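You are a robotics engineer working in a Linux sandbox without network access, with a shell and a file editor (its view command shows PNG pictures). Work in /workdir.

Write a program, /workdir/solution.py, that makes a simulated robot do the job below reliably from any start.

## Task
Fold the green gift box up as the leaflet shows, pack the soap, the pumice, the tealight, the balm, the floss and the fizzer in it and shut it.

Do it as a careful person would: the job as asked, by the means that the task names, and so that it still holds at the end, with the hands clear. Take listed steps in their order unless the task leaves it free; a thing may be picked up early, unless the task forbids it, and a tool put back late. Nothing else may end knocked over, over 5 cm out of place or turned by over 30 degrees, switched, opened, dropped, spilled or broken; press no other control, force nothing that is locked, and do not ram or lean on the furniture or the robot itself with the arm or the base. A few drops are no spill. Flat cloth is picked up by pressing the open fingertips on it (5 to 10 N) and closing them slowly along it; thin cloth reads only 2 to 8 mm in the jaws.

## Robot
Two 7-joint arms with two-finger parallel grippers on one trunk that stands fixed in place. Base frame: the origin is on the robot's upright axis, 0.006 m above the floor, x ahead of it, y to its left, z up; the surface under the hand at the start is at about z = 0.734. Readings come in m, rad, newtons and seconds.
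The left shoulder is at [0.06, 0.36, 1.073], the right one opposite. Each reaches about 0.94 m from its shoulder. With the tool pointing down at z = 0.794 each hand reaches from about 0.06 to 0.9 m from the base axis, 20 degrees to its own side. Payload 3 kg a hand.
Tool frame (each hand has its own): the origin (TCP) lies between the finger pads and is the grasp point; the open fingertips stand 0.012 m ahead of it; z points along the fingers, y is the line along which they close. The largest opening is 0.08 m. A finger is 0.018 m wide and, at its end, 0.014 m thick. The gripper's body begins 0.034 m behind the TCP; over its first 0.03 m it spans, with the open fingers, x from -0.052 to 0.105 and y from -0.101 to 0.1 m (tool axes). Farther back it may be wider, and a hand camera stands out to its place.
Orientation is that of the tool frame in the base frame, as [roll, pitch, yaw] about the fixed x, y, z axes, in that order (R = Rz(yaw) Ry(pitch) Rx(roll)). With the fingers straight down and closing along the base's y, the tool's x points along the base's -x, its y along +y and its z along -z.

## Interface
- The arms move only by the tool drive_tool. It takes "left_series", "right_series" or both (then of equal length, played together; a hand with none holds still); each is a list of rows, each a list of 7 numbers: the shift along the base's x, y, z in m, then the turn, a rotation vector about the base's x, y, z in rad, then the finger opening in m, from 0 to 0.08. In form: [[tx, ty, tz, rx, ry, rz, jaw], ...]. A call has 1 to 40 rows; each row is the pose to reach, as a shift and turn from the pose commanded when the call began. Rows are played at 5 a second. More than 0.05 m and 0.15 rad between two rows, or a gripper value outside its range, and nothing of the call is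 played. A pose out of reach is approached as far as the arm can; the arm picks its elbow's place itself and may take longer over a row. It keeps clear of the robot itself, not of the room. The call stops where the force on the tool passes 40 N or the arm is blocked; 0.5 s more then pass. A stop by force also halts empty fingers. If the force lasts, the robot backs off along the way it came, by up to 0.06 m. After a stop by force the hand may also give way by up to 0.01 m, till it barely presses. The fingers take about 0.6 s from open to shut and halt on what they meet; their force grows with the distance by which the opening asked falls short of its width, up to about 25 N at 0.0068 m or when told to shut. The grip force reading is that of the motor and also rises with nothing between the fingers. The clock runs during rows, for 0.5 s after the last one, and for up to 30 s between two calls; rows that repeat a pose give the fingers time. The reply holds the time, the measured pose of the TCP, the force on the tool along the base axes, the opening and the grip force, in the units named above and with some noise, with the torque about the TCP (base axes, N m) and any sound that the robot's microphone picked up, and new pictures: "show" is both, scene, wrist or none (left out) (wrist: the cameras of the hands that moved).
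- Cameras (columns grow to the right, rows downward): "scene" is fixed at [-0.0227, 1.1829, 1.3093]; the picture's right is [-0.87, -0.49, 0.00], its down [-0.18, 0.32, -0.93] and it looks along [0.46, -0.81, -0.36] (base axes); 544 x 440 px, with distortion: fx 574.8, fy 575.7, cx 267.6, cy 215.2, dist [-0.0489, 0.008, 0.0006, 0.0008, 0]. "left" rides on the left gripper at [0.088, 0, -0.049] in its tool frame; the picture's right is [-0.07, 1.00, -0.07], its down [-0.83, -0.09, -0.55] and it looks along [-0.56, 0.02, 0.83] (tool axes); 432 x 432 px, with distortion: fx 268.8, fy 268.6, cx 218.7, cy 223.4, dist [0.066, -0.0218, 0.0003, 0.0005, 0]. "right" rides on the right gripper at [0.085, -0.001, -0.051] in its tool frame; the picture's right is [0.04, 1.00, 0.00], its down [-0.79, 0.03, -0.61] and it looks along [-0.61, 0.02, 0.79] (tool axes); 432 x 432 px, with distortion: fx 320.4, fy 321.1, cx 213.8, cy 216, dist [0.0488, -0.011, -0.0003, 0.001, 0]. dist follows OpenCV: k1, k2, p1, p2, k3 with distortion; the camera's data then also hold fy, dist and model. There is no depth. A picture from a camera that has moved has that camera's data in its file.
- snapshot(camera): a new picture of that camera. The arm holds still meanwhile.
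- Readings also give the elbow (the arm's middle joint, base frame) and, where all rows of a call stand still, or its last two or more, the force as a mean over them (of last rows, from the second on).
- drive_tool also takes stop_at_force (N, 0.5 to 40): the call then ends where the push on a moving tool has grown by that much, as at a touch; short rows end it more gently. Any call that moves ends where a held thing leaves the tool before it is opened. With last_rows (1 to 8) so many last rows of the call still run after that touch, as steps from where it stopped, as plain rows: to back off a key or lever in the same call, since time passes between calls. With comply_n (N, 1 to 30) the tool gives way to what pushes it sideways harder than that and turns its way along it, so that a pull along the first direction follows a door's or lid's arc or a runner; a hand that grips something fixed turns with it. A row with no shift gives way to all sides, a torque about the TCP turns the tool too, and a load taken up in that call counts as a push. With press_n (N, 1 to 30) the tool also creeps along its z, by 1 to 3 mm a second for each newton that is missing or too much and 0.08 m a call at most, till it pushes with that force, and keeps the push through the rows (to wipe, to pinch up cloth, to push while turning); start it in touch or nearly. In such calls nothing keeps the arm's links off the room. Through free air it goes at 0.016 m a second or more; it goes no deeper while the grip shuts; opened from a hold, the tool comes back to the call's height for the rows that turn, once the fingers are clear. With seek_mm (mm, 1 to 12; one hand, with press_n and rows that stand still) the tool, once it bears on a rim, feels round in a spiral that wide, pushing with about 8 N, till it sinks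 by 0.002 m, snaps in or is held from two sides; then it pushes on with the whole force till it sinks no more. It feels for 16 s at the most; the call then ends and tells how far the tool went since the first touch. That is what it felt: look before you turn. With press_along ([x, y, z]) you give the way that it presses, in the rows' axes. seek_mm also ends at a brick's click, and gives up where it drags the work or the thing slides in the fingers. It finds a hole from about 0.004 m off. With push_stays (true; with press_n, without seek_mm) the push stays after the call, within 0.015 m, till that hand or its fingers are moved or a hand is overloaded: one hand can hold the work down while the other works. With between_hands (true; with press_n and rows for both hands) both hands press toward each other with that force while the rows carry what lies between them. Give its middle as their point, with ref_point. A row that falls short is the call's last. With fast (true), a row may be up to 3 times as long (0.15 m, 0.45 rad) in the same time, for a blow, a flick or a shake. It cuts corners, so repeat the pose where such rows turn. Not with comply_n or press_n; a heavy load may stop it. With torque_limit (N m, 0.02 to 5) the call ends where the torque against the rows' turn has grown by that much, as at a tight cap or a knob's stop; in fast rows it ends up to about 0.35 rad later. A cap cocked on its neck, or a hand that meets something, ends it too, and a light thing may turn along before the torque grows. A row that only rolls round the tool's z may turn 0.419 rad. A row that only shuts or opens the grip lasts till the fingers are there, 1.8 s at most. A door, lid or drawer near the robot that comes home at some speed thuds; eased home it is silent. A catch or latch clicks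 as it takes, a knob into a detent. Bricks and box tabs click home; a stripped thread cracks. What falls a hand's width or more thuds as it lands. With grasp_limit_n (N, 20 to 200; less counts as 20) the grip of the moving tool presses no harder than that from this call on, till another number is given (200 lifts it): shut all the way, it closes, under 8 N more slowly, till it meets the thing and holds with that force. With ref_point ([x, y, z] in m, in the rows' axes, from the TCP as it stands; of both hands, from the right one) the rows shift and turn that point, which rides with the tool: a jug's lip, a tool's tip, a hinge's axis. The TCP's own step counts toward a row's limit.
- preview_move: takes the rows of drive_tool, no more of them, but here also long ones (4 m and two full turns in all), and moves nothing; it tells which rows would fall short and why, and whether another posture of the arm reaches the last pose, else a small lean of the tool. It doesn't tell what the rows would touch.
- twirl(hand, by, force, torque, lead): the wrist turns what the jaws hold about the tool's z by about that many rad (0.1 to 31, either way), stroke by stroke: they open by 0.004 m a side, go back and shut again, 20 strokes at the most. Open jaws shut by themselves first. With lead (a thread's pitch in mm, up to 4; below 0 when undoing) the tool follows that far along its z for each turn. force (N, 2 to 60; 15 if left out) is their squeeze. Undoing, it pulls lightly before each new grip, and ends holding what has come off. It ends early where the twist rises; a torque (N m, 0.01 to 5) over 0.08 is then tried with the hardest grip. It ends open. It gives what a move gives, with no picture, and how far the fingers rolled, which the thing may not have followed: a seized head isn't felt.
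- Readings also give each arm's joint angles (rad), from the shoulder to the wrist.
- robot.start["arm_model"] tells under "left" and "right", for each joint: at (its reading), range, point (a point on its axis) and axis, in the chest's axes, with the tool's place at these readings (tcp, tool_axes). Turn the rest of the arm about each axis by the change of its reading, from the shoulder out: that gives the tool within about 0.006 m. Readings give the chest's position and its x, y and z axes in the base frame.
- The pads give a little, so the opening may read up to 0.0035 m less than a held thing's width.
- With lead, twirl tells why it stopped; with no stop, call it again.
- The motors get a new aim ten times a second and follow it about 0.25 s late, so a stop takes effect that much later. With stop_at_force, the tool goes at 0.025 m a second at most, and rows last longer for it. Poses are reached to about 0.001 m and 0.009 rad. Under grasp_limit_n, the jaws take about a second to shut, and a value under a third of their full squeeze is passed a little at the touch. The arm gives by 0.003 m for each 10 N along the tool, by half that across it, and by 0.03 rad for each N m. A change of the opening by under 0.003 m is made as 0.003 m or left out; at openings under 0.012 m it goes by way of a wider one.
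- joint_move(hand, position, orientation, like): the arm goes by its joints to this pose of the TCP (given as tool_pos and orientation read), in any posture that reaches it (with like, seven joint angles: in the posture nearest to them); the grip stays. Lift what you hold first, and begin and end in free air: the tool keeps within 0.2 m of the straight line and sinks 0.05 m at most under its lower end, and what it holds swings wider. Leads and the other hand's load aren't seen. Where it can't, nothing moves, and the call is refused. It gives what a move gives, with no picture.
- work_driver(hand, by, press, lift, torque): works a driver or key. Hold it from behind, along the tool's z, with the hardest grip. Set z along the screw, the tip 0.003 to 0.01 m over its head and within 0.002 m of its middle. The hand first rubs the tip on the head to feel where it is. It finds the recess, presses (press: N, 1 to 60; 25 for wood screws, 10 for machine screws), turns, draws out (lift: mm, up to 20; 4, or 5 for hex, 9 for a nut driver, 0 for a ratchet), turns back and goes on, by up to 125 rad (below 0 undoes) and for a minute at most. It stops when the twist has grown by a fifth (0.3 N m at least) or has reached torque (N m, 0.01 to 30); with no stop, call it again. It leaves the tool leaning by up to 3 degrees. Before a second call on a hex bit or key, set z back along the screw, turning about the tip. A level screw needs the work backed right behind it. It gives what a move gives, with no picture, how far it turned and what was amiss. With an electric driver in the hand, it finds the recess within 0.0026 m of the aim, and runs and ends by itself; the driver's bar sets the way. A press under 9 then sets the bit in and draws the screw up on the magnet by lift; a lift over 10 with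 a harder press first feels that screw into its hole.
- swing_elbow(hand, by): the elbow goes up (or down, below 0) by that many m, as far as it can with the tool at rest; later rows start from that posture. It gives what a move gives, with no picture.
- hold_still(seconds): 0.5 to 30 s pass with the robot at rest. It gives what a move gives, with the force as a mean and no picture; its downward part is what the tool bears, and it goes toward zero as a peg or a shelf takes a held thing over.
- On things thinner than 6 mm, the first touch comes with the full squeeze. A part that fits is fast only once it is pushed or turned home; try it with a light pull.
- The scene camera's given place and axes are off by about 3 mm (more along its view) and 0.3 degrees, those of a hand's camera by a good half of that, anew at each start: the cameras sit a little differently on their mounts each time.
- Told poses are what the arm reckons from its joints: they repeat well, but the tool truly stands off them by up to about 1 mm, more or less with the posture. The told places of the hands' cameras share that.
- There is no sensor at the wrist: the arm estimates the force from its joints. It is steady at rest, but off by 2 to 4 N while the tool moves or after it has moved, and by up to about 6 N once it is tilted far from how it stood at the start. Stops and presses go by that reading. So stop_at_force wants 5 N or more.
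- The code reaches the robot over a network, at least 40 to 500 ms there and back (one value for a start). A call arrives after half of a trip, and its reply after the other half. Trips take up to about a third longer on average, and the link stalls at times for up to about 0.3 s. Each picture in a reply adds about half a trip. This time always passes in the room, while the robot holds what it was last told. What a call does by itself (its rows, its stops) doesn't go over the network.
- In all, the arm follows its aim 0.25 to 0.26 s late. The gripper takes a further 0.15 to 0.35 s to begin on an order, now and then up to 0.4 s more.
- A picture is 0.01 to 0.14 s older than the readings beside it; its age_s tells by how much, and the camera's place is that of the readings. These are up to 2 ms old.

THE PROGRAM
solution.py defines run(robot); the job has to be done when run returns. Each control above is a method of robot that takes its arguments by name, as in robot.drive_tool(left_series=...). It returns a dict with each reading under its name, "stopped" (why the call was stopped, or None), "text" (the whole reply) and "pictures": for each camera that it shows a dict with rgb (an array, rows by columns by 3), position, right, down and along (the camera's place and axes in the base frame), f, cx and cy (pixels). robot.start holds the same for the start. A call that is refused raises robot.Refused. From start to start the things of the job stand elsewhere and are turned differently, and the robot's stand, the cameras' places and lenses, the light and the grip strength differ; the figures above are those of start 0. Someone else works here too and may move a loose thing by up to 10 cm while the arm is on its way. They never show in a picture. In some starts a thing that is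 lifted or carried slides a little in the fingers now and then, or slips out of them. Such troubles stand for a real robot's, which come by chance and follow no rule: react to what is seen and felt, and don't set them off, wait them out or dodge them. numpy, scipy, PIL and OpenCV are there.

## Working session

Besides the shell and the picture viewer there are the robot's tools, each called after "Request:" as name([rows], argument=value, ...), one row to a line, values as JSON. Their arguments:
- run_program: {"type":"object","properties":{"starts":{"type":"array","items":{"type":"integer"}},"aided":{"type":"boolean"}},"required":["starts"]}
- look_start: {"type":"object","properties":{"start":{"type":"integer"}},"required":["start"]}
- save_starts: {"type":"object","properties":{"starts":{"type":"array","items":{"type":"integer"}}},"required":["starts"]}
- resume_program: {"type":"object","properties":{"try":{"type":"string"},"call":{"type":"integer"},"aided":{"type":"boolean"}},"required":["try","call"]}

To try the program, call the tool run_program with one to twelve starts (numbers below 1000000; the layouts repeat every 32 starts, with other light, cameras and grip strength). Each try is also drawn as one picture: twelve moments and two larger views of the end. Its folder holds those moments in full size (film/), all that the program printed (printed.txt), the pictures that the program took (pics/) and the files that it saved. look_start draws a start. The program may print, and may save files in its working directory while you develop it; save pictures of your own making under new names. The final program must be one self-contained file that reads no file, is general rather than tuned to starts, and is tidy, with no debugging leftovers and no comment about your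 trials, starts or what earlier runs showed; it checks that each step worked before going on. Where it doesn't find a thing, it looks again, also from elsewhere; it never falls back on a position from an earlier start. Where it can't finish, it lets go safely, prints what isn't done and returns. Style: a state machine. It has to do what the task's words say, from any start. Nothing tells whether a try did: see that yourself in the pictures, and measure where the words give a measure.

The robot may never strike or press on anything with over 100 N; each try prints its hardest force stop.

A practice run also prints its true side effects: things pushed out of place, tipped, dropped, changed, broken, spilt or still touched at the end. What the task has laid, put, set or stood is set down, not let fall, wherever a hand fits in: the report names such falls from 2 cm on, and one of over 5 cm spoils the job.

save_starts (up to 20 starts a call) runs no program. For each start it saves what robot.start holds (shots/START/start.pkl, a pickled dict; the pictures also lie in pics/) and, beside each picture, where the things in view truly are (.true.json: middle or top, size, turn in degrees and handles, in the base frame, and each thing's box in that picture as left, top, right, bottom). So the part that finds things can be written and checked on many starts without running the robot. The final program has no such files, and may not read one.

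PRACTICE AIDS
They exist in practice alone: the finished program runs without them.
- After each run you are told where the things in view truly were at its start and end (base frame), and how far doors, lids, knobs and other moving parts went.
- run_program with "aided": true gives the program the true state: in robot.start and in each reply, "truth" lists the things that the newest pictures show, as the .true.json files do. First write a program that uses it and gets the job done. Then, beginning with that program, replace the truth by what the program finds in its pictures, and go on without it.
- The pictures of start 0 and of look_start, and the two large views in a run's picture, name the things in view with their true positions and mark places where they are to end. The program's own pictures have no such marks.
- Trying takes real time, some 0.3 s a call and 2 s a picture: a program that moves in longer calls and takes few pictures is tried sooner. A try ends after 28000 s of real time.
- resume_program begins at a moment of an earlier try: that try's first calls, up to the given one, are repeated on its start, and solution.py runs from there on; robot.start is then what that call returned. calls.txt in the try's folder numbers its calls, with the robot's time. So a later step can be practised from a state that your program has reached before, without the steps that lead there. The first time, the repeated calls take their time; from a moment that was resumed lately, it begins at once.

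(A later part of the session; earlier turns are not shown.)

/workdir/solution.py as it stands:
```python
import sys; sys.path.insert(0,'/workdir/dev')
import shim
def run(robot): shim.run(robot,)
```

```bash
cd /workdir; cat src/b_*.py src/f_*.py
```

```text
# ---------------------------------------------------------------- seeing the box

class Panel:
    """One convex piece of the 3 mm card as it lies in the flat blank; its first edge is its crease."""

    def __init__(self, parent, corners, creases=(0,)):
        self.parent = parent
        self.corners = np.c_[np.array(corners, float), np.zeros(len(corners))]
        steps = np.roll(self.corners, -1, 0) - self.corners
        outward = unit(np.cross(steps, (0, 0, 1)))
        outward *= np.sign(outward[0] @ (self.corners[0] - self.corners.mean(0)))
        self.axis = np.cross((0, 0, 1), outward[0])
        self.solid = np.r_[self.corners + (0, 0, 1.5), self.corners - (0, 0, 1.5)]
        self.normals = np.r_[outward, [(0, 0, 1), (0, 0, -1)]]
        self.offsets = np.r_[np.sum(outward * self.corners, 1), 1.5, 1.5]
        self.is_green = np.r_[np.isin(np.arange(len(corners)), creases), True, True]
        counts = np.maximum(np.linalg.norm(steps, axis=1) // 4, 1).astype(int)
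        edge = np.repeat(np.arange(len(corners)), counts)
        share = np.concatenate([(np.arange(n) + 0.5) / n for n in counts])
        self.rim = self.corners[edge] + share[:, None] * steps[edge]
        self.rim_along, self.rim_out = unit(steps)[edge], outward[edge]

    def hit(self, eye, rays):
        """How far along each ray it meets the card, and whether the card is green there."""
        slope = rays @ self.normals.T + 1e-9
        reach = (self.offsets - self.normals @ eye) / slope
        entry = np.where(slope < 0, reach, -np.inf)
        met = entry.max(1) < np.where(slope > 0, reach, np.inf).min(1)
        return np.where(met, entry.max(1), np.inf), met & self.is_green[entry.argmax(1)]


def cut_blank():
    def strip(parent, y0, y1, half0, half1, creases=(0, 2)):
        return Panel(parent, [(-half0, y0), (half0, y0), (half1, y1), (-half1, y1)], creases)

    panels = {'floor': strip(None, -64, 64, 91.5, 91.5, range(4)),
              'front': strip('floor', -64, -102, 92.5, 92.5),
              'top': strip('front', -102, -109, 88, 88),
              'inner': strip('top', -109, -144, 88, 85.5, (0,)),
              'back': strip('floor', 64, 102, 91.5, 91.5),
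              'lid': strip('back', 102, 220.3, 86.7, 86.7, range(4)),
              'flap': strip('lid', 220.3, 249, 81, 70.5, (0,))}
    for k, side in SIDE.items():
        for name, parent, corners, creases in (
                ('side', 'floor', [(91.5, -61), (91.5, 61), (128.5, 61), (128.5, -61)], (0, 1, 3)),
                ('front ear', f'{side} side', [(95, -61), (126.7, -61), (126.7, -89), (117.5, -109), (95, -109)], (0,)),
                ('back ear', f'{side} side', [(95, 61), (126.7, 61), (126.7, 87), (117.5, 106), (95, 106)], (0,)),
                ('wing', 'lid', [(86.7, 107.5), (86.7, 213), (116, 202), (116, 141), (108, 126), (99, 114)], (0,))):
            panels[f'{side} {name}'] = Panel(parent, np.array(corners) * (k, 1), creases)
    return panels


PANELS = cut_blank()


class Box(Frame):
    """The box's place on the table and the angle of each crease."""

    def __init__(self, origin, yaw, folds=None):
        super().__init__(origin, yaw)
        self.folds = dict(folds or dict.fromkeys(PANELS, 0.0))

    def changed(self, names, change):
        """The box after a change of x, y, z, yaw and the named creases."""
        folds = {name: self.folds[name] + by for name, by in zip(names, change[4:])}
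        return Box(self.origin + change[:3], self.yaw + change[3], self.folds | folds)

    def folded(self, folds):
        return Box(self.origin, self.yaw, self.folds | folds)

    def is_begun(self):
        return any(self.folds.values())

    def frames(self):
        """The turn and shift that carry each panel from the flat blank into the room."""
        frames = {None: (self.turn, self.origin + (0, 0, 1.5))}
        turns = Rotation.from_rotvec([p.axis * self.folds[n] for n, p in PANELS.items()], degrees=True)
        for (name, panel), fold in zip(PANELS.items(), turns.as_matrix()):
            turn, shift = frames[panel.parent]
            frames[name] = turn @ fold, shift + turn @ (panel.corners[0] - fold @ panel.corners[0])
        del frames[None]
        return frames

    def solids(self):
        return [PANELS[name].solid @ turn.T + shift for name, (turn, shift) in self.frames().items()]

    def distance(self, points):
        """How far the points lie outside of it, seen from above."""
        hulls = [ConvexHull(solid[:, :2]).equations for solid in self.solids()]
        return np.min([np.max(points[..., :2] @ hull[:, :2].T + hull[:, 2], -1) for hull in hulls], 0)

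    def cover(self, views):
        """How much more green than other ground the box's shape covers in the views."""
        solids, total = self.solids(), 0
        ends = np.cumsum([len(solid) for solid in solids])[:-1]
        for view in views:
            mask = np.zeros(view.green_shape.shape, np.uint8)
            for pixels in np.split(np.int32(8 * view.project(np.concatenate(solids))), ends):
                cv2.fillConvexPoly(mask, cv2.convexHull(pixels), 1, shift=4)
            total += view.green_shape[mask > 0].sum()
        return total

    def edges(self, view, names=PANELS):
        """Where the view should show green ending: rim points by panel, pixels, outward normals."""
        frames, owners, rims, points, steps = self.frames(), [], [], [], []
        for name in names:
            panel, (turn, shift) = PANELS[name], frames[name]
            eye = (view.eye - shift) @ turn
            rim = panel.rim + (0, 0, 1.5 * np.sign(eye[2]))
            step = unit(np.cross(rim - eye, panel.rim_along))
            step *= np.sign(np.sum(step * panel.rim_out, 1, keepdims=True) + 1e-9)
            owners += [name] * len(rim)
            rims.append(rim)
            points.append(rim @ turn.T + shift)
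            steps.append(step @ turn.T)
        owners, rims, points, steps = np.array(owners), *map(np.concatenate, (rims, points, steps))
        rays = np.r_[points - 1.3 * steps, points + 1.3 * steps] - view.eye
        reach, green = map(np.array, zip(*(PANELS[name].hit((view.eye - shift) @ turn, rays @ turn)
                                           for name, (turn, shift) in frames.items())))
        first = reach.argmin(0)
        inside, outside = np.split(green[first, np.arange(len(rays))], 2)
        pixels = view.project(points)
        keep = inside & ~outside & (np.array(list(frames))[first[:len(points)]] == owners) & view.shows(pixels)
        return ({name: rims[keep & (owners == name)] for name in names}, pixels[keep],
                unit(view.project((points + steps)[keep]) - pixels[keep]))

    def support(self, views, names=PANELS):
        """The share of these panels' expected edges that the views bear out."""
        gaps = np.concatenate([edge_gaps(view, *self.edges(view, names)[1:], 2.0) for view in views])
        return np.isfinite(gaps).sum() / (len(gaps) + 4)

    def matches(self, view, reach):
        """Rim points by panel, the pixels at which the view shows them, and the edges' normals."""
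        rims, pixels, normals = self.edges(view)
        return rims, pixels + edge_gaps(view, pixels, normals, reach)[:, None] * normals, normals

    def misfit(self, views, matches):
        frames, parts = self.frames(), []
        for view, (rims, found, normals) in zip(views, matches):
            points = np.concatenate([rim @ frames[name][0].T + frames[name][1] for name, rim in rims.items()])
            parts.append(np.nan_to_num(np.sum((view.project(points) - found) * normals, 1)))
        return np.concatenate(parts)

    def snapped(self, views, names=(), z_spread=0.01):
        """The box with its place and the named creases fitted to the nearest edges."""
        spread = np.r_[30, 30, z_spread, np.full(1 + len(names), 30)]
        return self.changed(names, adjust(lambda by: (self.changed(names, by), views), spread))

    def fitted(self, views, names=()):
        """The box that fits the views, searched for from this one."""
        box, best = self, self.cover(views)
        outer = [name for name in names if 'ear' not in name]
        for size in (8, 4, 2):
            moves = np.diag(size * np.r_[1, 1, 0, 0.5, np.ones(len(outer))])
            for _ in range(12):
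                before = best
                for move in np.r_[moves, -moves]:
                    trial = box.changed(outer, move)
                    cover = trial.cover(views)
                    if cover > best + 5 and all(trial.folds[name] >= min(-8, box.folds[name]) for name in outer):
                        box, best = trial, cover
                if best == before:
                    break
        box = box.snapped(views, outer)
        for name in names:
            if name.startswith(('left', 'right', 'flap')):
                trials = [box.folded({name: angle}) for angle in range(-48 if 'ear' in name else 0, 109, 3)]
                box = max(trials, key=lambda t: t.support(views, [name]) - abs(t.folds[name] - self.folds[name]) / 400)
        return box.snapped(views, names)

    def merit(self, views):
        return self.cover(views) * (1 + self.support(views))

    def found_in(self, views):
        """A box of this shape anywhere in these views of the table, roughly; or None."""
        xs, ys, z = np.arange(150, 1100, 4.0), np.arange(-750, 750, 4.0), self.origin[2]
        plans = [view.plan(view.green, xs, ys, z + 3) for view in views]
        green = np.float32(sum(image * known for image, known in plans) / (0.01 + sum(known for _, known in plans)))
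        found = []
        for yaw in range(-180, 180, 4):
            shape = np.zeros((141, 141), np.float32)
            for solid in Box((0, 0, 0), yaw, self.folds).solids():
                cv2.fillConvexPoly(shape, cv2.convexHull(np.int32(np.round(solid[:, 1::-1] / 4 + 70))), 1)
            match = cv2.filter2D(green, -1, shape / shape.sum(), borderType=cv2.BORDER_CONSTANT)
            row, column = np.unravel_index(match.argmax(), match.shape)
            found.append((match.max(), xs[row], ys[column], yaw))
        score, x, y, yaw = max(found)
        return Box((x, y, z), yaw, self.folds) if score > 0.5 else None


def edge_gaps(view, pixels, normals, reach):
    """How far along each normal green ends in the picture; nan where it doesn't within reach."""
    steps = np.arange(-reach, reach + 0.1, 0.5)
    green = read(view.green, pixels[:, None] + steps[:, None] * normals[:, None])
    before, after = green[:, :-1], green[:, 1:]
    gaps = np.where((before > 0) & (after <= 0), steps[:-1] + 0.5 * before / np.maximum(before - after, 1e-6), np.inf)
    gaps = gaps[np.arange(len(gaps)), np.abs(gaps).argmin(1)]
    return np.where(np.isfinite(gaps), gaps, np.nan)


def adjust(scene, spread):
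    """The values for which the box and the views that `scene` makes of them agree best."""
    guess = np.zeros(len(spread))
    for reach in (11, 7, 4, 3):
        box, views = scene(guess)
        matches = [box.matches(view, reach) for view in views]
        guess = robust_step(lambda by: Box.misfit(*scene(by), matches), guess, spread, reach / 4)
    return guess


def camera_errors(blank, views):
    """How far each hand's camera is off its told place, from views (left, right, left ...) of the flat blank."""
    def scene(guess):
        errors = np.split(guess, [6, 12])
        return blank.changed((), errors[2]), [view.corrected(errors[i % 2]) for i, view in enumerate(views)]

    return dict(zip(SIDE, np.split(adjust(scene, np.r_[np.tile([2, 2, 3, 0.2, 0.2, 0.2], 2), 30, 30, 0.2, 30]), [6, 12])))


def hand_error(blank, view):
    """How far a hand is off its reckoned place, from its view of the flat blank."""
    error = adjust(lambda by: (blank, [view.corrected(by)]), vec(9, 9, 9, 0.01, 0.01, 0.01))
    if blank.support([view.corrected(error)]) < 0.5:
        raise Trouble('the box is no longer where it was')
    return view.axes @ error[:3]


# ---------------------------------------------------------------- handling the things

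SLOTS = {'soap': (-5, -21, 179), 'pumice': (-54, -12, 62), 'tealight': (51, 37, 133),   # x, y and the jaws' line,
         'balm': (-41, 32, 159), 'floss': (49, -16, 44), 'fizzer': (6, 33, 135)}        # with room for the fingers
GRIP_HEIGHT = 6     # of the fingertips above a thing's foot


def fingers(q, rise=0):
    return np.r_[finger(q, -1, rise), finger(q, 1, rise)]


def room_for_fingers(box, points):
    """The least distance from each set of points to the upper edges of the open box's walls and back ears."""
    x, y, _ = np.moveaxis(box.local(points), -1, 0)
    return np.min([89 - abs(x), y + 55.5, 80 - y, np.maximum(44 - abs(x), 59.5 - y)], (0, -1))


def room_for_lid(box, points):
    """The least distance from each set of points to where the wings, the flap and the back wall go."""
    x, y, _ = np.moveaxis(box.local(points), -1, 0)
    return np.min([85 - abs(x), y + 52.3, 59.5 - y], (0, -1))


def is_inside(box, places):
    x, y, _ = np.moveaxis(box.local(places), -1, 0)
    return (box.folds['front'] > 60) & (abs(x) < 91) & (-64 < y) & (y < 90)


def width_of(thing, heading):
    return np.ptp(thing.outline()[0] @ rz(heading)[:, 1])


def choose_grip(k, thing, others, box, failed):
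    """The best pose in which to take the thing: across it, with room for the fingers and the camera; or None."""
    ahead = 180 + np.degrees(np.arctan2(*from_shoulder(k, thing.place)[1::-1]))
    tips, choices = thing.place + (0, 0, GRIP_HEIGHT), []
    neighbours = [other for other in others if other.place[2] + other.size[2] > tips[2] - 2]
    for turn, play in itertools.product(range(0, 360, 10 if thing.round else 90), (18, 8)):
        heading = ahead + 45 * k + wrap(thing.yaw + turn - ahead - 45 * k)
        width = width_of(thing, heading)
        q = leaned(k, pose(tips, heading, jaw=width + play), tips)
        q = shifted(q, (0, 0, max(0, thing.place[2] + 3 - fingers(q)[:, 2].min())))
        at_rim = fingers(q, np.clip(box.origin[2] + 35 - tips[2], 0, 26))
        walls = (room_for_fingers(box, at_rim) if is_inside(box, thing.place) else
                 box.distance(at_rim).min() if box.is_begun() else 99)
        camera = q[:3] + np.array([(105, y, -31) for y in (-15, 0, 15)]) @ axes(q).T
        height = camera[:, 2].min() - thing.place[2]
        room = min(8, walls, room_among(neighbours, fingers(q, 12)), height - 8, max(height - 22, room_among(others, camera)))
        bite = thing.place[2] + thing.size[2] - fingers(opened(q, width))[:, 2].max()
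        tried = any(np.linalg.norm(miss[:3] - q[:3]) < 8 and abs(wrap(miss[3] - q[3], 180)) < 25 for miss in failed)
        if walls > -5 and not tried and abs(heading - ahead - 45 * k) < 150:
            choices.append((room + bite / 2 + (play - width) / 4 - abs(heading - 180 - 45 * k) / 60, q))
    return max(choices, key=lambda choice: choice[0])[1] if choices else None


def choose_slot(thing, others, box):
    """The thing as it is to lie in the box: near its slot, or else wherever it and the fingers have room."""
    x, y, line = SLOTS[thing.name]
    near = itertools.product(np.arange(x - 6, x + 7), np.arange(y - 6, y + 7))
    places = np.array([box.point(*xy, 3) for xy in (*near, *itertools.product(range(-68, 69, 4), range(-36, 45, 4)))])
    off = np.linalg.norm(places - box.point(x, y, 3), axis=1)
    choices = []
    for turn in range(-90, 90, 6):
        laid = replace(thing, place=np.zeros(3), yaw=box.yaw + line + 90 + turn)
        q = pose((0, 0, GRIP_HEIGHT), laid.yaw, jaw=laid.size[1])
        ring, low, high = (places[:, None] + points for points in (laid.outline(24)[0], fingers(q, 8), fingers(q, 26)))
        room = np.minimum(room_among(others, ring), room_for_lid(box, ring))
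        room = np.min([room, room_for_fingers(box, high), np.maximum(room_among(others, low), room - 8)], 0)
        score = np.minimum(room, 4) - 3 * np.tanh((off + abs(turn) / 3) / 9)
        choices.append((score.max(), turn, replace(laid, place=places[score.argmax()], score=room[score.argmax()])))
    return max(choices)[2]


def lift_way(box, k, place):
    """Where a carried thing's foot passes between this place and the box's side, clear of walls and lid."""
    x, y, _ = box.local(place)
    if not box.is_begun():
        return [box.point(x, y, 32)]
    if abs(x) < 150 and y < 90:
        return [box.point(x, y, 48), box.point(k * 140, 0, 48)]
    return [box.point(x, y, 32)] + [box.point(k * max(k * x, 240), y, 32), box.point(k * 240, 20, 32)] * int(y > 20)


def set_down(arms, k, goal, play):
    """Lower the held thing until it stands, a little aside if it lands on a rim, and open the jaws by `play`."""
    for aside in (0, 3.5, -3.5):
        low = shifted(goal, aside * axes(goal)[:, 0] - (0, 0, 0.5))
        above = raised(low, arms.aim[k][2] + 3 * bool(aside))
        try:
            arms.go({k: [raised(arms.aim[k], above[2]), above, low]}, 5, stop_at_force=8)
        except Trouble:
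            arms.go({k: opened(arms.aim[k], 0)}, wait=1)
        width = arms.measured(k)[6]
        if width < 10:
            raise Trouble('the thing has left the fingers')
        if arms.measured(k)[2] < goal[2] + 9:
            arms.go({k: opened(arms.aim[k], width + play)}, wait=3)
            return
    raise Trouble('something is under the thing')


def nudge(arms, k, way, tip_over):
    """Press the fingertips on the thing under them and draw it this way; then push it over, if it is to be."""
    with suppress(Trouble):
        arms.go({k: shifted(arms.aim[k], (0, 0, -28))}, 2, stop_at_force=7)
    q = opened(arms.measured(k), 0)
    stages = [(0, -1.5), (1, -1.5)] + [(1, 8), (0, 8), (0, -7), (1.8, -7)] * tip_over
    arms.go({k: [shifted(q, share * way + (0, 0, up)) for share, up in stages]}, 4, stop_at_force=22)
    arms.go({k: shifted(arms.aim[k], (0, 0, 60))}, 15)
```

```bash
cd /workdir; cat dev/shim.py dev/use dev/mk dev/d dev/s dev/ed.py dev/ov.py dev/mont.py; dev/d 075_start103 415 440; ls runs | tail -20; ls runs/075_start103 runs/075_start103/film
```

```text
import sys,pickle,os,time,traceback
import main
from main import *
np.set_printoptions(precision=1,suppress=True,linewidth=220)
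NAME={'front wall':'front','wall top':'top','inner wall':'inner','back wall':'back','lid flap':'flap','left lid wing':'left wing','right lid wing':'right wing'}
def ab(n): return ''.join(w[0] for w in n.split()) if ' ' in n else n[:2]
class Done(BaseException): pass
class Spy:
    def __init__(s,r,n=0):
        s.r=r; s.n=n; s.T={}; s.fresh={}; s.Refused=r.Refused; s.start=r.start; s.peak={'left':0,'right':0}; s.note(r.start); s.det=open('detail.txt','w',buffering=1); s.where=''
    def note(s,o):
        s.t=o.get('time') or s.__dict__.get('t',0)
        for t in o.get('truth') or []:
            n=t['name'].replace('green gift box ','').replace('green gift ',''); n=NAME.get(n,n); s.T[n]=s.fresh[n]=t
    def __getattr__(s,name):
        def f(**kw):
            s.n+=1; o=getattr(s.r,name)(**kw); s.note(o)
            if name!='snapshot':
                for h in s.peak: s.peak[h]=max(s.peak[h],np.linalg.norm(o[h+'_wrist_force']))
                if 'left the tool' in str(o['stopped']): print('   LEFT',s.n,s.where)
                if 'heard' in o: print('   heard',s.n,o['heard'])
                if 'out of reach' in o['text']: print('   REACH',s.n,[l for l in o['text'].split('\n') if 'out of reach' in l])
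            return o
        return f
def run(robot,until=None,resume=None,film=(),stop_on_trouble=False,margin=False):
    sys.stdout=open('log.txt','w',buffering=1)
    assert bool(resume)==(robot.start['time']>0),'wrong tool'
    if resume:
        D=pickle.load(open(f'/workdir/runs/{resume[0]}/states.pkl','rb'))[resume[1]]; spy=Spy(robot,resume[1])
        job=Job.__new__(Job); job.fallen=set(); job.failed_grips=[]; job.__dict__.update(pickle.loads(D['job'])); job.arms=Arms.__new__(Arms); job.arms.__dict__.update(pickle.loads(D['arms'])); job.arms.robot=spy; job.arms.reply=robot.start; job.arms.load=None; job.arms.postures=ELBOWS_WIDE if job.arms.postures[0][0]<0 else ELBOWS_UP
    else: spy=Spy(robot); job=Job(spy)
    states={}; looks=[]
    def truthline():
        b=spy.T.get('box'); return ' '.join(f"{ab(n)}{t['now']:.0f}" for n,t in spy.fresh.items() if 'now' in t and abs(t['now'])>1.5)+(f" {b['centre']} {b['yaw']} {b['tilt']}" if b else '')
    def wrapstate(name):
        f=getattr(Job,name)
        def g(self):
            if name==until: raise Done
            states[spy.n]=dict(state=name,job=pickle.dumps({k:v for k,v in self.__dict__.items() if k not in('arms','first_views')}),arms=pickle.dumps({k:v for k,v in self.arms.__dict__.items() if k not in('robot','reply','seen')}))
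            print(f'> {name} {spy.n} t{spy.t:.0f}',end=''); return f(self)
        g.__name__=name; setattr(Job,name,g)
    for n in STATES:
        if hasattr(Job,n): wrapstate(n)
    def after(owner,name,post):
        f=getattr(owner,name)
        def g(*a,**k):
            pre=job.box; r=f(*a,**k); post(r,pre,*a); return r
        setattr(owner,name,g)
    def sawbox(views,pre,self,names=(),*a):
        b=self.box; t=spy.T.get('box'); s=f'  box sup {b.support(views):.2f}'
        s+=f" err {(b.origin-1000*np.array(t['centre']))[:2]} {wrap(b.yaw-t['yaw']):.1f}" if t else ''
        print(s,'at',self.edge.local(b.origin)[:2].round(),f'{wrap(b.yaw-self.edge.yaw):.0f}',' '.join(f"{ab(n)} {b.folds[n]:.0f}"+(f"/{spy.T[n]['now']:.0f}" if n in spy.fresh else '') for n in PANELS if n in names))
    after(Job,'see_box',sawbox)
    look=Arms.look
    def lookx(self,sides=SIDE):
        pics=[]; snap=spy.snapshot; n0=spy.n; old=spy.fresh; spy.fresh={}
        def sn(camera): o=snap(camera=camera); pics.append((o['pictures'][camera],self.measured(-1 if camera=='left' else 1))); return o
        spy.snapshot=sn; r=look(self,sides); del spy.snapshot
        if pics: looks.append(dict(n=spy.n,by=sys._getframe(1).f_code.co_name,hands=[q for p,q in pics],sides=list(sides),box=job.box,unchanged=job.unchanged,errors=self.camera_errors,shifts={k:self.error(k) for k in SIDE},things=dict(job.things),T=dict(spy.T),fresh=list(spy.fresh),table=job.table,names=sys._getframe(1).f_locals.get('names'),thing=sys._getframe(1).f_locals.get('thing') or sys._getframe(2).f_locals.get('name')))
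        else: spy.fresh=old
        return r
    Arms.look=lookx
    def err(t):
        u=spy.T.get(t.name)
        return f"{t.name[:4]} {t.score:.2f}"+(f" e{(t.place-1000*np.array(u['centre']))[:2]}"+('' if t.round else f" {wrap(t.yaw-u['yaw'],180):.0f}")+f" w{t.size[1]-1000*u['size'][1]:.0f}"+(f" TILT{u['tilt']}" if u['tilt']>2 else '') if u else f' {t.place[:2].round()}')
    after(Job,'see_thing',lambda t,*a:print('  saw',err(t),(t.face,round(t.place[2]-job.table)) if t.plain or t.place[2]>job.table+4 else ''))
    after(Job,'see_contents',lambda r,*a:r and print('  in:',*[err(t)+f' r{room_for_lid(job.box,t.outline()[0]):.0f};' for t in ([r[n] for n in KINDS if n in r][-1 if len(r)<6 else 0:])]))
    after(main,'choose_slot',lambda t,*a:print('  slot',job.box.local(t.place)[:2]-SLOTS[t.name][:2],f'room {t.score:.1f}'))
    after(Job,'feel_table',lambda r,*a:print(f'  table {job.table:.1f}',spy.T['box']['foot_top_z'] if spy.T else '',job.edge.origin[0],round(job.edge.yaw,1),[f'{t.score:.2f}' for t in job.things.values()]))
    after(Arms,'correct',lambda r,pre,self,k,e:print(f' [{k} err {self.wide_errors[k]}]',end=''))
    def stroke(owner,name):
        f=getattr(owner,name)
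        def g(*a,**k):
            spy.peak={'left':0,'right':0}; spy.where=name
            try: r=f(*a,**k)
            finally: spy.where=''
            print(f'  {name}',a[2] if len(a)>2 and isinstance(a[2],int) else '',f"F {spy.peak['left']:.0f} {spy.peak['right']:.0f}",'' if r is None else np.round(r,1)); return r
        setattr(owner,name,g)
    for n in STROKES:
        if hasattr(main,n): stroke(main,n)
    play=Arms.play
    def playx(self,rows,options):
        if spy.where in film: spy.fresh={}; options=dict(options,show='both')
        try: play(self,rows,options)
        finally: print(spy.n,sys._getframe(2).f_code.co_name,sys._getframe(2).f_lineno,*[f"|{(self.measured(k)-self.aim[k])[:3]} F{np.round(self.reply[h+'_wrist_force']).astype(int)} w{self.measured(k)[6]:.1f} q{np.degrees(self.reply[h+'_joint angles']).round().astype(int).tolist()}" for k,h in SIDE.items()],truthline() if spy.where in film else '',file=spy.det)
        if margin and spy.where:
            d=(self.aim[1]-self.aim[-1])[:3]*(1,1,0)
            if np.linalg.norm(d)<200:
                spy.n+=1; o=robot.preview_move(left_series=[[0,-0.002*i,0,0,0,0,self.aim[-1][6]/1000] for i in range(1,21)]); t=o['text'] if isinstance(o,dict) else str(o)
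                if 'meet' in t: print('     margin',sys._getframe(2).f_code.co_name,sys._getframe(2).f_lineno,t[:130].replace('\n',' '),np.round(self.reply['left_elbow'],2).tolist(),np.round(self.reply['right_elbow'],2).tolist())
    Arms.play=playx
    if stop_on_trouble:
        let_go=Job.let_go; count=[0]
        def lg(self):
            spy.fresh={}; [spy.snapshot(camera=c) for c in ('scene',)]; self.arms.look(); print('  at',spy.n,truthline()); count[0]+=1
            if count[0]>=stop_on_trouble: raise Done
            let_go(self)
        Job.let_go=lg
    if resume: Job.find_box=getattr(Job,D['state'])
    try: job.run()
    except Done: pass
    except Exception: traceback.print_exc(file=sys.stdout)
    print('end',spy.n,round(spy.t),'cpu',round(time.process_time()))
    pickle.dump(states,open('states.pkl','wb')); pickle.dump(looks,open('looks.pkl','wb'))
STATES='find_box feel_table check_cameras check_hands raise_sides turn_ears fold_front seat_tabs crease_lid pack shut_lid check_lid'.split()
STROKES='feel_beside slide raise_side fold_ears roll_front lock_front crease_wing crease_flap lower_lid tuck_flap press_lid set_down'.split()
#!/bin/bash
cd /workdir; dev/mk
printf "import sys; sys.path.insert(0,'/workdir/dev')\nimport shim\ndef run(robot): shim.run(robot,%s)\n" "$1" > solution.py
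cd dev; python -c "import shim"
#!/bin/bash
cd /workdir; cat src/[a-z]_*.py > dev/main.py
#!/bin/bash
# d run from to [q]
awk -v a=$2 -v b=$3 '$1>=a && $1<=b' /workdir/runs/$1*/detail.txt | if [ -n "$4" ]; then cat; else sed 's/ q\[[^]]*\]//g'; fi | sed 's/  */ /g' | cut -c1-220
#!/usr/bin/env python3
# short log: only unusual lines.  s [n runs | run names]
import sys,os,re
R='/workdir/runs/'; a=sys.argv[1:] or ['1']; ds=sorted(os.listdir(R))
ds=ds[-int(a[0]):] if len(a[0])<3 else [d for d in ds if d[:3] in a]
for d in ds:
    print('==',d); out=[]
    for l in open(R+d+'/log.txt'):
        if 'roll_front' in l and 'LEFT' in l: continue
        l=l.rstrip(); m=re.search(r'> (\w+) (\d+) t\d+  box sup ([\d.]+)(?: err \[\s*(\S+)\s+(\S+)\s*\] (\S+))? at',l)
        if m:
            bad=float(m[3])<.68 or m[4] and (max(abs(float(m[4])),abs(float(m[5])))>3.5 or abs(float(m[6]))>1.5) or any(abs(int(x)-int(y))>(30 if n in('to','in','fl') else 14) for n,x,y in re.findall(r'(\w+) (-?\d+)/(-?\d+)',l)) or m[1]=='check_lid'
            out.append('\n'+l+'\n' if bad else ''.join(re.findall(r'\[-?1 err [^]]*\]\]',l))+m[2]); continue
        m=re.search(r'  (\w+) (-?1)? F (\d+) (\d+) ?(.*)$',l)
        if m:
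            if m[1]!='set_down' or max(int(m[3]),int(m[4]))>6: out.append(''.join(re.findall(r'> \w+ (\d+) ',l))+m[1].upper()[:6]+(m[2] or '')+(f'(F{m[3]},{m[4]})' if max(int(m[3]),int(m[4]))>24 or m[1]=='set_down' else '')+(f'={m[5]}' if m[5] else ''))
            continue
        m=re.match(r'  slot .* room (\S+)',l)
        if m and float(m[1])>1: continue
        if l.startswith('  saw') or l.startswith('  in:'):
            ps=re.findall(r'(\w+) ([\d.]+) e\[\s*(\S+)\s+(\S+)\s*\]([^;]*)',l)
            bad=[' '.join(p) for p in ps if float(p[1])<.45 or max(abs(float(p[2])),abs(float(p[3])))>3.5 or 'TILT' in p[4] or '(' in p[4] or re.search(r'r(-\d+|0)\b',p[4])]
            if l.startswith('  saw'): out.append(l[6:10])
            if bad: out.append('{'+';'.join(bad)+'}')
            continue
        l=l.replace('; the commanded pose is now the measured one','').replace(' (the readings are from after the stop)','').replace('the force on the tool passed its limit','F').replace('> find_box 0 t0','').replace("'",'')
        out.append('click' if 'click' in l else '\n'+l[:260]+'\n')
    print(re.sub(r'\n *\n','\n',' '.join(out)).strip())
def sub(f,a,b):
    import glob
    f=glob.glob(f'/workdir/src/{f}_*.py')[0] if len(f)==1 else '/workdir/'+f
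    s=open(f).read(); assert s.count(a)==1,(f,s.count(a),a); open(f,'w').write(s.replace(a,b))
def between(f,a,b,new):
    import glob
    f=glob.glob(f'/workdir/src/{f}_*.py')[0] if len(f)==1 else '/workdir/'+f
    s=open(f).read(); i=s.index(a); j=s.index(b,i+1); open(f,'w').write(s[:i]+new+s[j:])
import sys; from pics import *
L=looks(sys.argv[1]); ims=[]
for n in map(int,sys.argv[2:]):
    l=min((l for l in L if l['by']=='see_box'),key=lambda l:abs(l['n']-n)); V=views(l); t0=time.time()
    b=l['box'].fitted(V,l['names']); print(l['n'],f'{time.time()-t0:.1f}s',{n:(round(b.folds[n]),l['T'][n]['now'] if n in l['fresh'] else None,round(b.support(V,[n]),2)) for n in PANELS if n in l['names']},b.support(V))
    ims.append(np.hstack([overlay(f,v,b,1.2) for f,v in zip(l['files'],V)]))
cv2.imwrite('/tmp/m.png',np.vstack(ims))
import sys,cv2,numpy as np
def mont(fs,out='/tmp/m.png',cols=3,scale=1.0):
    ims=[]
    for f in fs:
        im=cv2.imread(f) if isinstance(f,str) else f
        im=cv2.resize(im,None,fx=scale,fy=scale,interpolation=cv2.INTER_AREA if scale<1 else cv2.INTER_CUBIC)
        if isinstance(f,str): cv2.putText(im,f.split('/')[-1][:-4],(3,12),0,0.42,(0,255,255),1)
        ims.append(im)
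    h=max(i.shape[0] for i in ims); w=max(i.shape[1] for i in ims)
    rows=(len(ims)+cols-1)//cols
    M=np.zeros((rows*h,cols*w,3),np.uint8)
    for k,i in enumerate(ims): M[k//cols*h:k//cols*h+i.shape[0],k%cols*w:k%cols*w+i.shape[1]]=i
    cv2.imwrite(out,M)
if __name__=='__main__':
    mont(sys.argv[3:],cols=int(sys.argv[1]),scale=float(sys.argv[2]))
415 take 1555 |[-0.4 -0.2 -0.2] F[0 0 0] w39.4 |[-0.2 0. 0.2] F[ 1 1 -2] w79.9 
416 carry 1564 |[-0.2 0.1 -0.1] F[0 0 0] w39.4 |[-0.1 -0.3 0.1] F[ 1 1 -2] w79.9 
417 set_down 1104 |[ 0.3 0.2 -0.1] F[0 0 0] w39.2 |[-0.1 -0.1 0.1] F[ 0 2 -2] w79.9 
418 set_down 1111 |[ 0.3 0.2 -0.4] F[0 1 1] w44.3 |[ 0. -0.1 0.1] F[ 1 2 -3] w79.9 
419 carry 1569 |[-0.2 0.1 -0.4] F[ 0 0 -1] w44.3 |[ 0. -0.1 -0. ] F[ 0 1 -3] w79.9 
420 travel 713 |[-0.2 0.1 -0.5] F[-2 1 0] w79.9 |[-0.4 -0.2 -0.1] F[-1 2 -1] w79.9 
423 travel 713 |[-0.1 0.6 -0.5] F[-2 1 0] w79.9 |[-0.4 -0.5 -0.1] F[-1 2 -1] w79.9 
426 travel 713 |[-0.2 0.2 -0. ] F[-1 0 -1] w79.9 |[0.2 0. 0.2] F[ 0 2 -2] w79.9 
427 lower_lid 975 |[0.1 0.3 0.1] F[-2 1 1] w65.9 |[-0.2 0.5 0.1] F[-1 0 -1] w0.0 
428 lower_lid 976 |[-0.3 0.3 0.4] F[-2 1 1] w65.9 |[-0.2 0.3 9.6] F[ 2 -1 29] w0.0 
429 lower_lid 977 |[-0.8 -0.2 1.1] F[-2 2 3] w66.2 |[-0.3 0.4 9.4] F[ 2 0 29] w0.0 
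430 lower_lid 978 |[-0.2 -0.1 0.6] F[-1 0 1] w66.2 |[-0.4 -0.3 -0.2] F[-1 1 -1] w0.0 
431 lower_lid 980 |[-0.4 -0.1 0.7] F[-1 0 0] w65.9 |[-0.5 0.5 0.4] F[-2 2 0] w0.0 
432 tuck_flap 998 |[0. 0. 0.] F[1 1 2] w65.9 |[0. 0. 0.] F[ 0 2 -3] w79.7 
433 let_go 1589 |[-0.6 -1. -0.8] F[ 0 -2 4] w69.9 |[ 0.6 -0.9 -0.3] F[-2 2 -1] w73.7 
434 let_go 1589 |[-0.5 -1. -0.8] F[ 0 -2 4] w69.9 |[ 0.6 -1. -0.3] F[-2 2 -1] w77.5 
435 let_go 1594 |[-0.8 -0.4 -1.8] F[-2 1 0] w69.9 |[ 0.7 -0.9 0. ] F[-1 3 1] w77.5 
436 let_go 1594 |[-0.8 -0.6 -2. ] F[-1 1 0] w69.9 |[ 0.9 -1.1 -0.3] F[-2 0 -4] w77.5 
437 travel 713 |[-0.7 -0.6 -1.5] F[ 0 1 -2] w79.9 |[ 0.7 -0.8 -0.3] F[-1 0 -2] w77.5 
439 tuck_flap 998 |[-0.8 -1.1 -1.5] F[ 1 1 -1] w79.9 |[-0.3 0.3 -0. ] F[-1 2 0] w77.8 
440 tuck_flap 999 |[-0.8 -1.1 -1.5] F[ 1 1 -1] w79.9 |[-0.2 0.3 -0.2] F[-1 2 -2] w77.5 
070_start45
071_start45
072_start45
073_start45
074_start66
074_start68
074_start87
074_start88
074_start90
074_start91
074_start92
074_start95
075_start103
075_start106
075_start129
075_start163
075_start197
075_start232
075_start267
075_start96
runs/075_start103:
calls.txt
detail.txt
film
film.png
log.txt
looks.pkl
pics
printed.txt
solution.py
states.pkl

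runs/075_start103/film:
00_0s.png
01_45s.png
02_82s.png
03_123s.png
04_176s.png
05_264s.png
06_410s.png
07_568s.png
08_742s.png
09_873s.png
10_1027s.png
11_1173s.png
```

```bash
cd /workdir; dev/d 075_start103 426 440 q; tail -45 runs/075_start103/log.txt | cut -c1-260; sed -n 428,440p runs/075_start103/calls.txt | cut -c1-400; cat runs/075_start103/printed.txt | head -30
```

```text
426 travel 713 |[-0.2 0.2 -0. ] F[-1 0 -1] w79.9 q[-55, 52, 89, 129, -59, 66, -18] |[0.2 0. 0.2] F[ 0 2 -2] w79.9 q[-48, 53, 86, 122, -59, 69, -28] 
427 lower_lid 975 |[0.1 0.3 0.1] F[-2 1 1] w65.9 q[-37, 65, 61, 103, -45, 37, 43] |[-0.2 0.5 0.1] F[-1 0 -1] w0.0 q[-37, 58, 67, 142, -138, 43, 97] 
428 lower_lid 976 |[-0.3 0.3 0.4] F[-2 1 1] w65.9 q[-37, 64, 61, 103, -45, 37, 43] |[-0.2 0.3 9.6] F[ 2 -1 29] w0.0 q[-36, 59, 65, 142, -140, 44, 98] 
429 lower_lid 977 |[-0.8 -0.2 1.1] F[-2 2 3] w66.2 q[-53, 41, 70, 146, -51, 15, 63] |[-0.3 0.4 9.4] F[ 2 0 29] w0.0 q[-36, 59, 65, 142, -140, 44, 98] 
430 lower_lid 978 |[-0.2 -0.1 0.6] F[-1 0 1] w66.2 q[-53, 41, 70, 146, -51, 16, 63] |[-0.4 -0.3 -0.2] F[-1 1 -1] w0.0 q[-46, 47, 73, 133, -61, 48, -26] 
431 lower_lid 980 |[-0.4 -0.1 0.7] F[-1 0 0] w65.9 q[-36, 37, 52, 147, -59, 3, 72] |[-0.5 0.5 0.4] F[-2 2 0] w0.0 q[-41, 48, 65, 137, -69, 41, -18] 
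432 tuck_flap 998 |[0. 0. 0.] F[1 1 2] w65.9 q[-34, 34, 50, 148, -59, 0, 74] |[0. 0. 0.] F[ 0 2 -3] w79.7 q[-16, 64, 67, 93, -50, 84, -76] 
433 let_go 1589 |[-0.6 -1. -0.8] F[ 0 -2 4] w69.9 q[-34, 34, 51, 148, -59, 1, 74] |[ 0.6 -0.9 -0.3] F[-2 2 -1] w73.7 q[-15, 64, 67, 92, -50, 85, -77] 
434 let_go 1589 |[-0.5 -1. -0.8] F[ 0 -2 4] w69.9 q[-34, 34, 51, 148, -59, 1, 74] |[ 0.6 -1. -0.3] F[-2 2 -1] w77.5 q[-15, 64, 67, 93, -50, 85, -77] 
435 let_go 1594 |[-0.8 -0.4 -1.8] F[-2 1 0] w69.9 q[-67, 38, 84, 154, -49, 16, 65] |[ 0.7 -0.9 0. ] F[-1 3 1] w77.5 q[-15, 64, 67, 93, -50, 84, -77] 
436 let_go 1594 |[-0.8 -0.6 -2. ] F[-1 1 0] w69.9 q[-67, 38, 84, 154, -49, 16, 65] |[ 0.9 -1.1 -0.3] F[-2 0 -4] w77.5 q[-14, 61, 70, 88, -47, 90, -78] 
437 travel 713 |[-0.7 -0.6 -1.5] F[ 0 1 -2] w79.9 q[-54, 52, 89, 128, -59, 67, -18] |[ 0.7 -0.8 -0.3] F[-1 0 -2] w77.5 q[-46, 41, 81, 123, -48, 61, -34] 
439 tuck_flap 998 |[-0.8 -1.1 -1.5] F[ 1 1 -1] w79.9 q[-54, 52, 89, 128, -59, 67, -18] |[-0.3 0.3 -0. ] F[-1 2 0] w77.8 q[-14, 74, 69, 90, -58, 89, -75] 
440 tuck_flap 999 |[-0.8 -1.1 -1.5] F[ 1 1 -1] w79.9 q[-54, 52, 89, 128, -59, 67, -18] |[-0.2 0.3 -0.2] F[-1 2 -2] w77.5 q[-15, 74, 68, 93, -59, 87, -73] 
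  slot [0. 0.] room 3.8
   LEFT 317 
pack: stopped in row 13 (left hand): the held thing left the tool; the commanded pose is now the measured one
> pack 322 t713  box sup 0.83 err [ 0.3 -1.4] 0.2 at [  0. 114.] 0 ba 21 li 18/21
  in: soap 0.93 e[0.2 0.2] 0 w0 r3;
  saw pumi 0.95 e[ 0.3 -0.4] -1 w0 ((0, 1, 2), 0)
  slot [ 0. -0.] room 3.9
  set_down  F 2 3 
> pack 343 t763  box sup 0.86 err [ 0.5 -1.4] 0.2 at [  0. 114.] 0 ba 21 li 18/21
  in: pumi 3.93 e[1.2 0.4] -3 w0 r7;
  saw teal 0.98 e[0.7 0.3] w0 
  slot [-1. -2.] room 4.2
  set_down  F 1 4 
> pack 362 t812  box sup 0.84 err [ 0.3 -1.4] 0.2 at [  0. 114.] 0 ba 21 li 18/21
  in: teal 1.00 e[ 0.4 -1.2] w0 r5;
  saw balm 0.90 e[0.  0.7] w-1 
  slot [0. 0.] room 3.8
  set_down  F 2 2 
> pack 381 t862  box sup 0.85 err [ 0.3 -1.5] 0.2 at [  0. 114.] 0 ba 21 li 18/21
  in: balm 0.96 e[-2.  -0.6] w-1 r9;
  saw flos 0.93 e[ 0.1 -0. ] -0 w-1 
  slot [0. 0.] room 3.1
  set_down  F 1 2 
> pack 400 t908  box sup 0.85 err [ 0.3 -0.4] 0.2 at [  0. 114.] 0 ba 21 li 18/21
  in: flos 0.92 e[ 0.5 -0.6] 2 w-1 r7;
  saw fizz 0.95 e[ 0.7 -0.8] w1 
  slot [0. 0.] room 4.9
  set_down  F 1 3 
> pack 419 t954  box sup 0.82 err [ 0.3 -0.5] 0.3 at [  0. 114.] 0 ba 21 li 18/21
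  in: soap 0.95 e[0.1 0. ] -0 w0 r3; pumi 3.93 e[1.  0.2] -2 w0 r7; teal 1.00 e[0.1 0.4] w0 r5; balm 0.96 e[-1.9 -1.2] w-1 r9; flos 0.91 e[ 0.4 -0.7] 2 w-1 r7; fizz 0.99 e[ 0.4 -0.1] w1 r5;
> shut_lid 425 t968  lower_lid -1 F 4 29 
shut_lid: stopped in row 15 (right hand): the force on the tool passed its limit at 57 N (the readings are from after the stop); the commanded pose is now the measured one
> shut_lid 436 t1006  tuck_flap -1 F 2 23 
  press_lid -1 F 2 4 
> check_lid 449 t1040  box sup 0.64 err [1.2 0.4] -0.4 at [-84. 167.] 49 ba 36 li 31/35
> shut_lid 455 t1048  lower_lid 1 F 31 3 
  tuck_flap 1 F 5 4 
  press_lid 1 F 1 4 
> check_lid 472 t1102  box sup 0.69 err [1.2 1. ] -0.5 at [-84. 167.] 48 ba 16 li 35/27
> shut_lid 476 t1106  lower_lid 1 F 28 3 
  tuck_flap 1 F 3 4 
  press_lid 1 F 3 2 
> check_lid 494 t1162  box sup 0.67 err [0.9 0.4] -0.7 at [-83. 167.] 48 ba 14 li 36/27
> shut_lid 498 t1166Could not shut the lid. Not done: shut the box.
end 502 1173 cpu 43
428 983.6 s drive_tool
429 987.7 s drive_tool
430 994.2 s drive_tool
431 998.0 s drive_tool
432 999.6 s drive_tool
433 1001.6 s drive_tool
434 1004.3 s drive_tool
435 1006.3 s drive_tool
436 1010.5 s drive_tool
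437 1011.9 s joint_move
438 1015.6 s drive_tool
439 1017.6 s drive_tool
440 1021.6 s drive_tool
```

View /workdir/runs/075_start103/film.png

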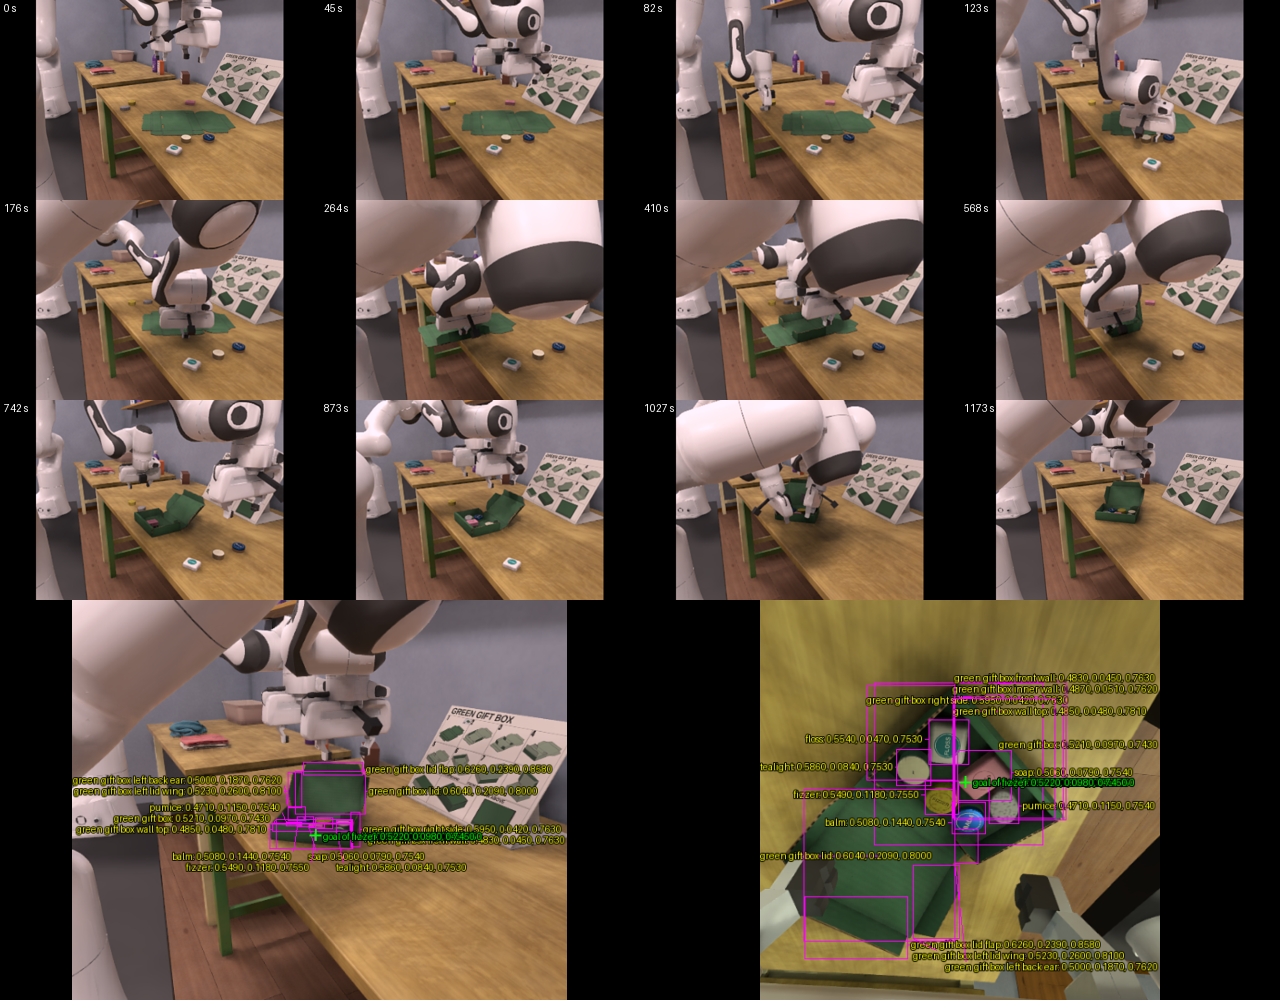

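```bash
cd /workdir; dev/use "resume=('075_start103',425),film=('lower_lid','tuck_flap','press_lid'),stop_on_trouble=1"; cat solution.py
```

```text
import sys; sys.path.insert(0,'/workdir/dev')
import shim
def run(robot): shim.run(robot,resume=('075_start103',425),film=('lower_lid','tuck_flap','press_lid'),stop_on_trouble=1)
```

Request:
resume_program(try="075_start103", call=425, aided=true)

```text
start 103: the program ran to its end; ended at 1242 s after 91 calls; force stops 0; side effects: none; picture: runs/076_start103/film.png
truly, at the start (base frame, m): green gift box middle [0.568, 0.012, 0.743], turned -111.0 degrees; soap middle [0.749, 0.186, 0.751], turned 145.0 degrees; green gift box inside top [0.57, 0.011, 0.745], turned -111.0 degrees; pumice middle [0.395, 0.244, 0.751], turned 177.0 degrees; tealight middle [0.528, -0.158, 0.75], turned 146.0 degrees; balm middle [0.608, -0.187, 0.751], turned -88.0 degrees; floss middle [0.455, -0.206, 0.75], turned -57.0 degrees; fizzer middle [0.449, 0.308, 0.752], turned 121.0 degrees; green gift box left front ear middle [0.528, 0.145, 0.743], turned to 0.0 degrees (shut 90.0, open 0.0); green gift box left side middle [0.607, 0.116, 0.743], turned to 0.0 degrees (shut 90.0, open 0.0); green gift box right side middle [0.529, -0.092, 0.743], turned to 0.0 degrees (shut 90.0, open 0.0); green gift box right back ear middle [0.606, -0.12, 0.743], turned to 0.0 degrees (shut 90.0, open 0.0); green gift box left back ear middle [0.684, 0.086, 0.743], turned to 0.0 degrees (shut 90.0, open 0.0); green gift box right front ear middle [0.45, -0.062, 0.743], turned to 0.0 degrees (shut 90.0, open 0.0); green gift box right lid wing middle [0.686, -0.14, 0.743], turned to 0.0 degrees (shut 90.0, open 0.0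); green gift box back wall middle [0.646, -0.017, 0.743], turned to -0.0 degrees (shut 90.0, open 0.0)
truly, at the end (base frame, m): green gift box middle [0.477, -0.019, 0.743], turned -90.0 degrees; soap middle [0.455, -0.015, 0.754], turned -178.0 degrees; green gift box inside top [0.478, -0.019, 0.745], turned -90.0 degrees; pumice middle [0.46, 0.028, 0.754], turned -113.0 degrees; tealight middle [0.519, -0.066, 0.753], turned 60.0 degrees; balm middle [0.509, 0.023, 0.754], turned -147.0 degrees; floss middle [0.468, -0.071, 0.753], turned -132.0 degrees; fizzer middle [0.506, 0.008, 0.773], turned 122.0 degrees; green gift box right lid wing middle [0.623, -0.12, 0.789], turned to 4.0 degrees (shut 90.0, open 0.0); green gift box left side middle [0.476, 0.072, 0.763], turned to 91.9 degrees (shut 90.0, open 0.0); green gift box right back ear middle [0.543, -0.089, 0.762], turned to 76.1 degrees (shut 90.0, open 0.0); green gift box left lid wing middle [0.623, 0.082, 0.788], turned to 1.3 degrees (shut 90.0, open 0.0); green gift box left back ear middle [0.537, 0.05, 0.761], turned to 89.1 degrees (shut 90.0, open 0.0); green gift box right side middle [0.477, -0.11, 0.763], turned to 90.9 degrees (shut 90.0, open 0.0); green gift box lid flap middle [0.675, -0.018, 0.837], turned to 0.0 degrees (shut 90.0, open 0.0); green gift box lid middle [0.621, -0.019, 0.786], turned to 40.4 degrees (shut 90.0, open 0.0)
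truly, parts that move: green gift box left front ear turns from 90 (shut) to 0 (open) degrees: 0 at the start, -69.5 to 163.1 on the way, 89.5 at the end; green gift box left side turns from 90 (shut) to 0 (open) degrees: 0 at the start, 0 to 157.6 on the way, 91.9 at the end; green gift box right side turns from 90 (shut) to 0 (open) degrees: 0 at the start, 0 to 154.7 on the way, 90.9 at the end; green gift box right back ear turns from 90 (shut) to 0 (open) degrees: 0 at the start, -60.4 to 160.2 on the way, 76.1 at the end; green gift box left back ear turns from 90 (shut) to 0 (open) degrees: 0 at the start, -69.5 to 159.9 on the way, 89.1 at the end; green gift box right front ear turns from 90 (shut) to 0 (open) degrees: 0 at the start, -60.4 to 166.2 on the way, 89.5 at the end; green gift box right lid wing turns from 90 (shut) to 0 (open) degrees: 0 at the start, 0 to 7.7 on the way, 4 at the end; green gift box back wall turns from 90 (shut) to 0 (open) degrees: -0 at the start, -0.4 to 5.3 on the way, 3.1 at the end
```

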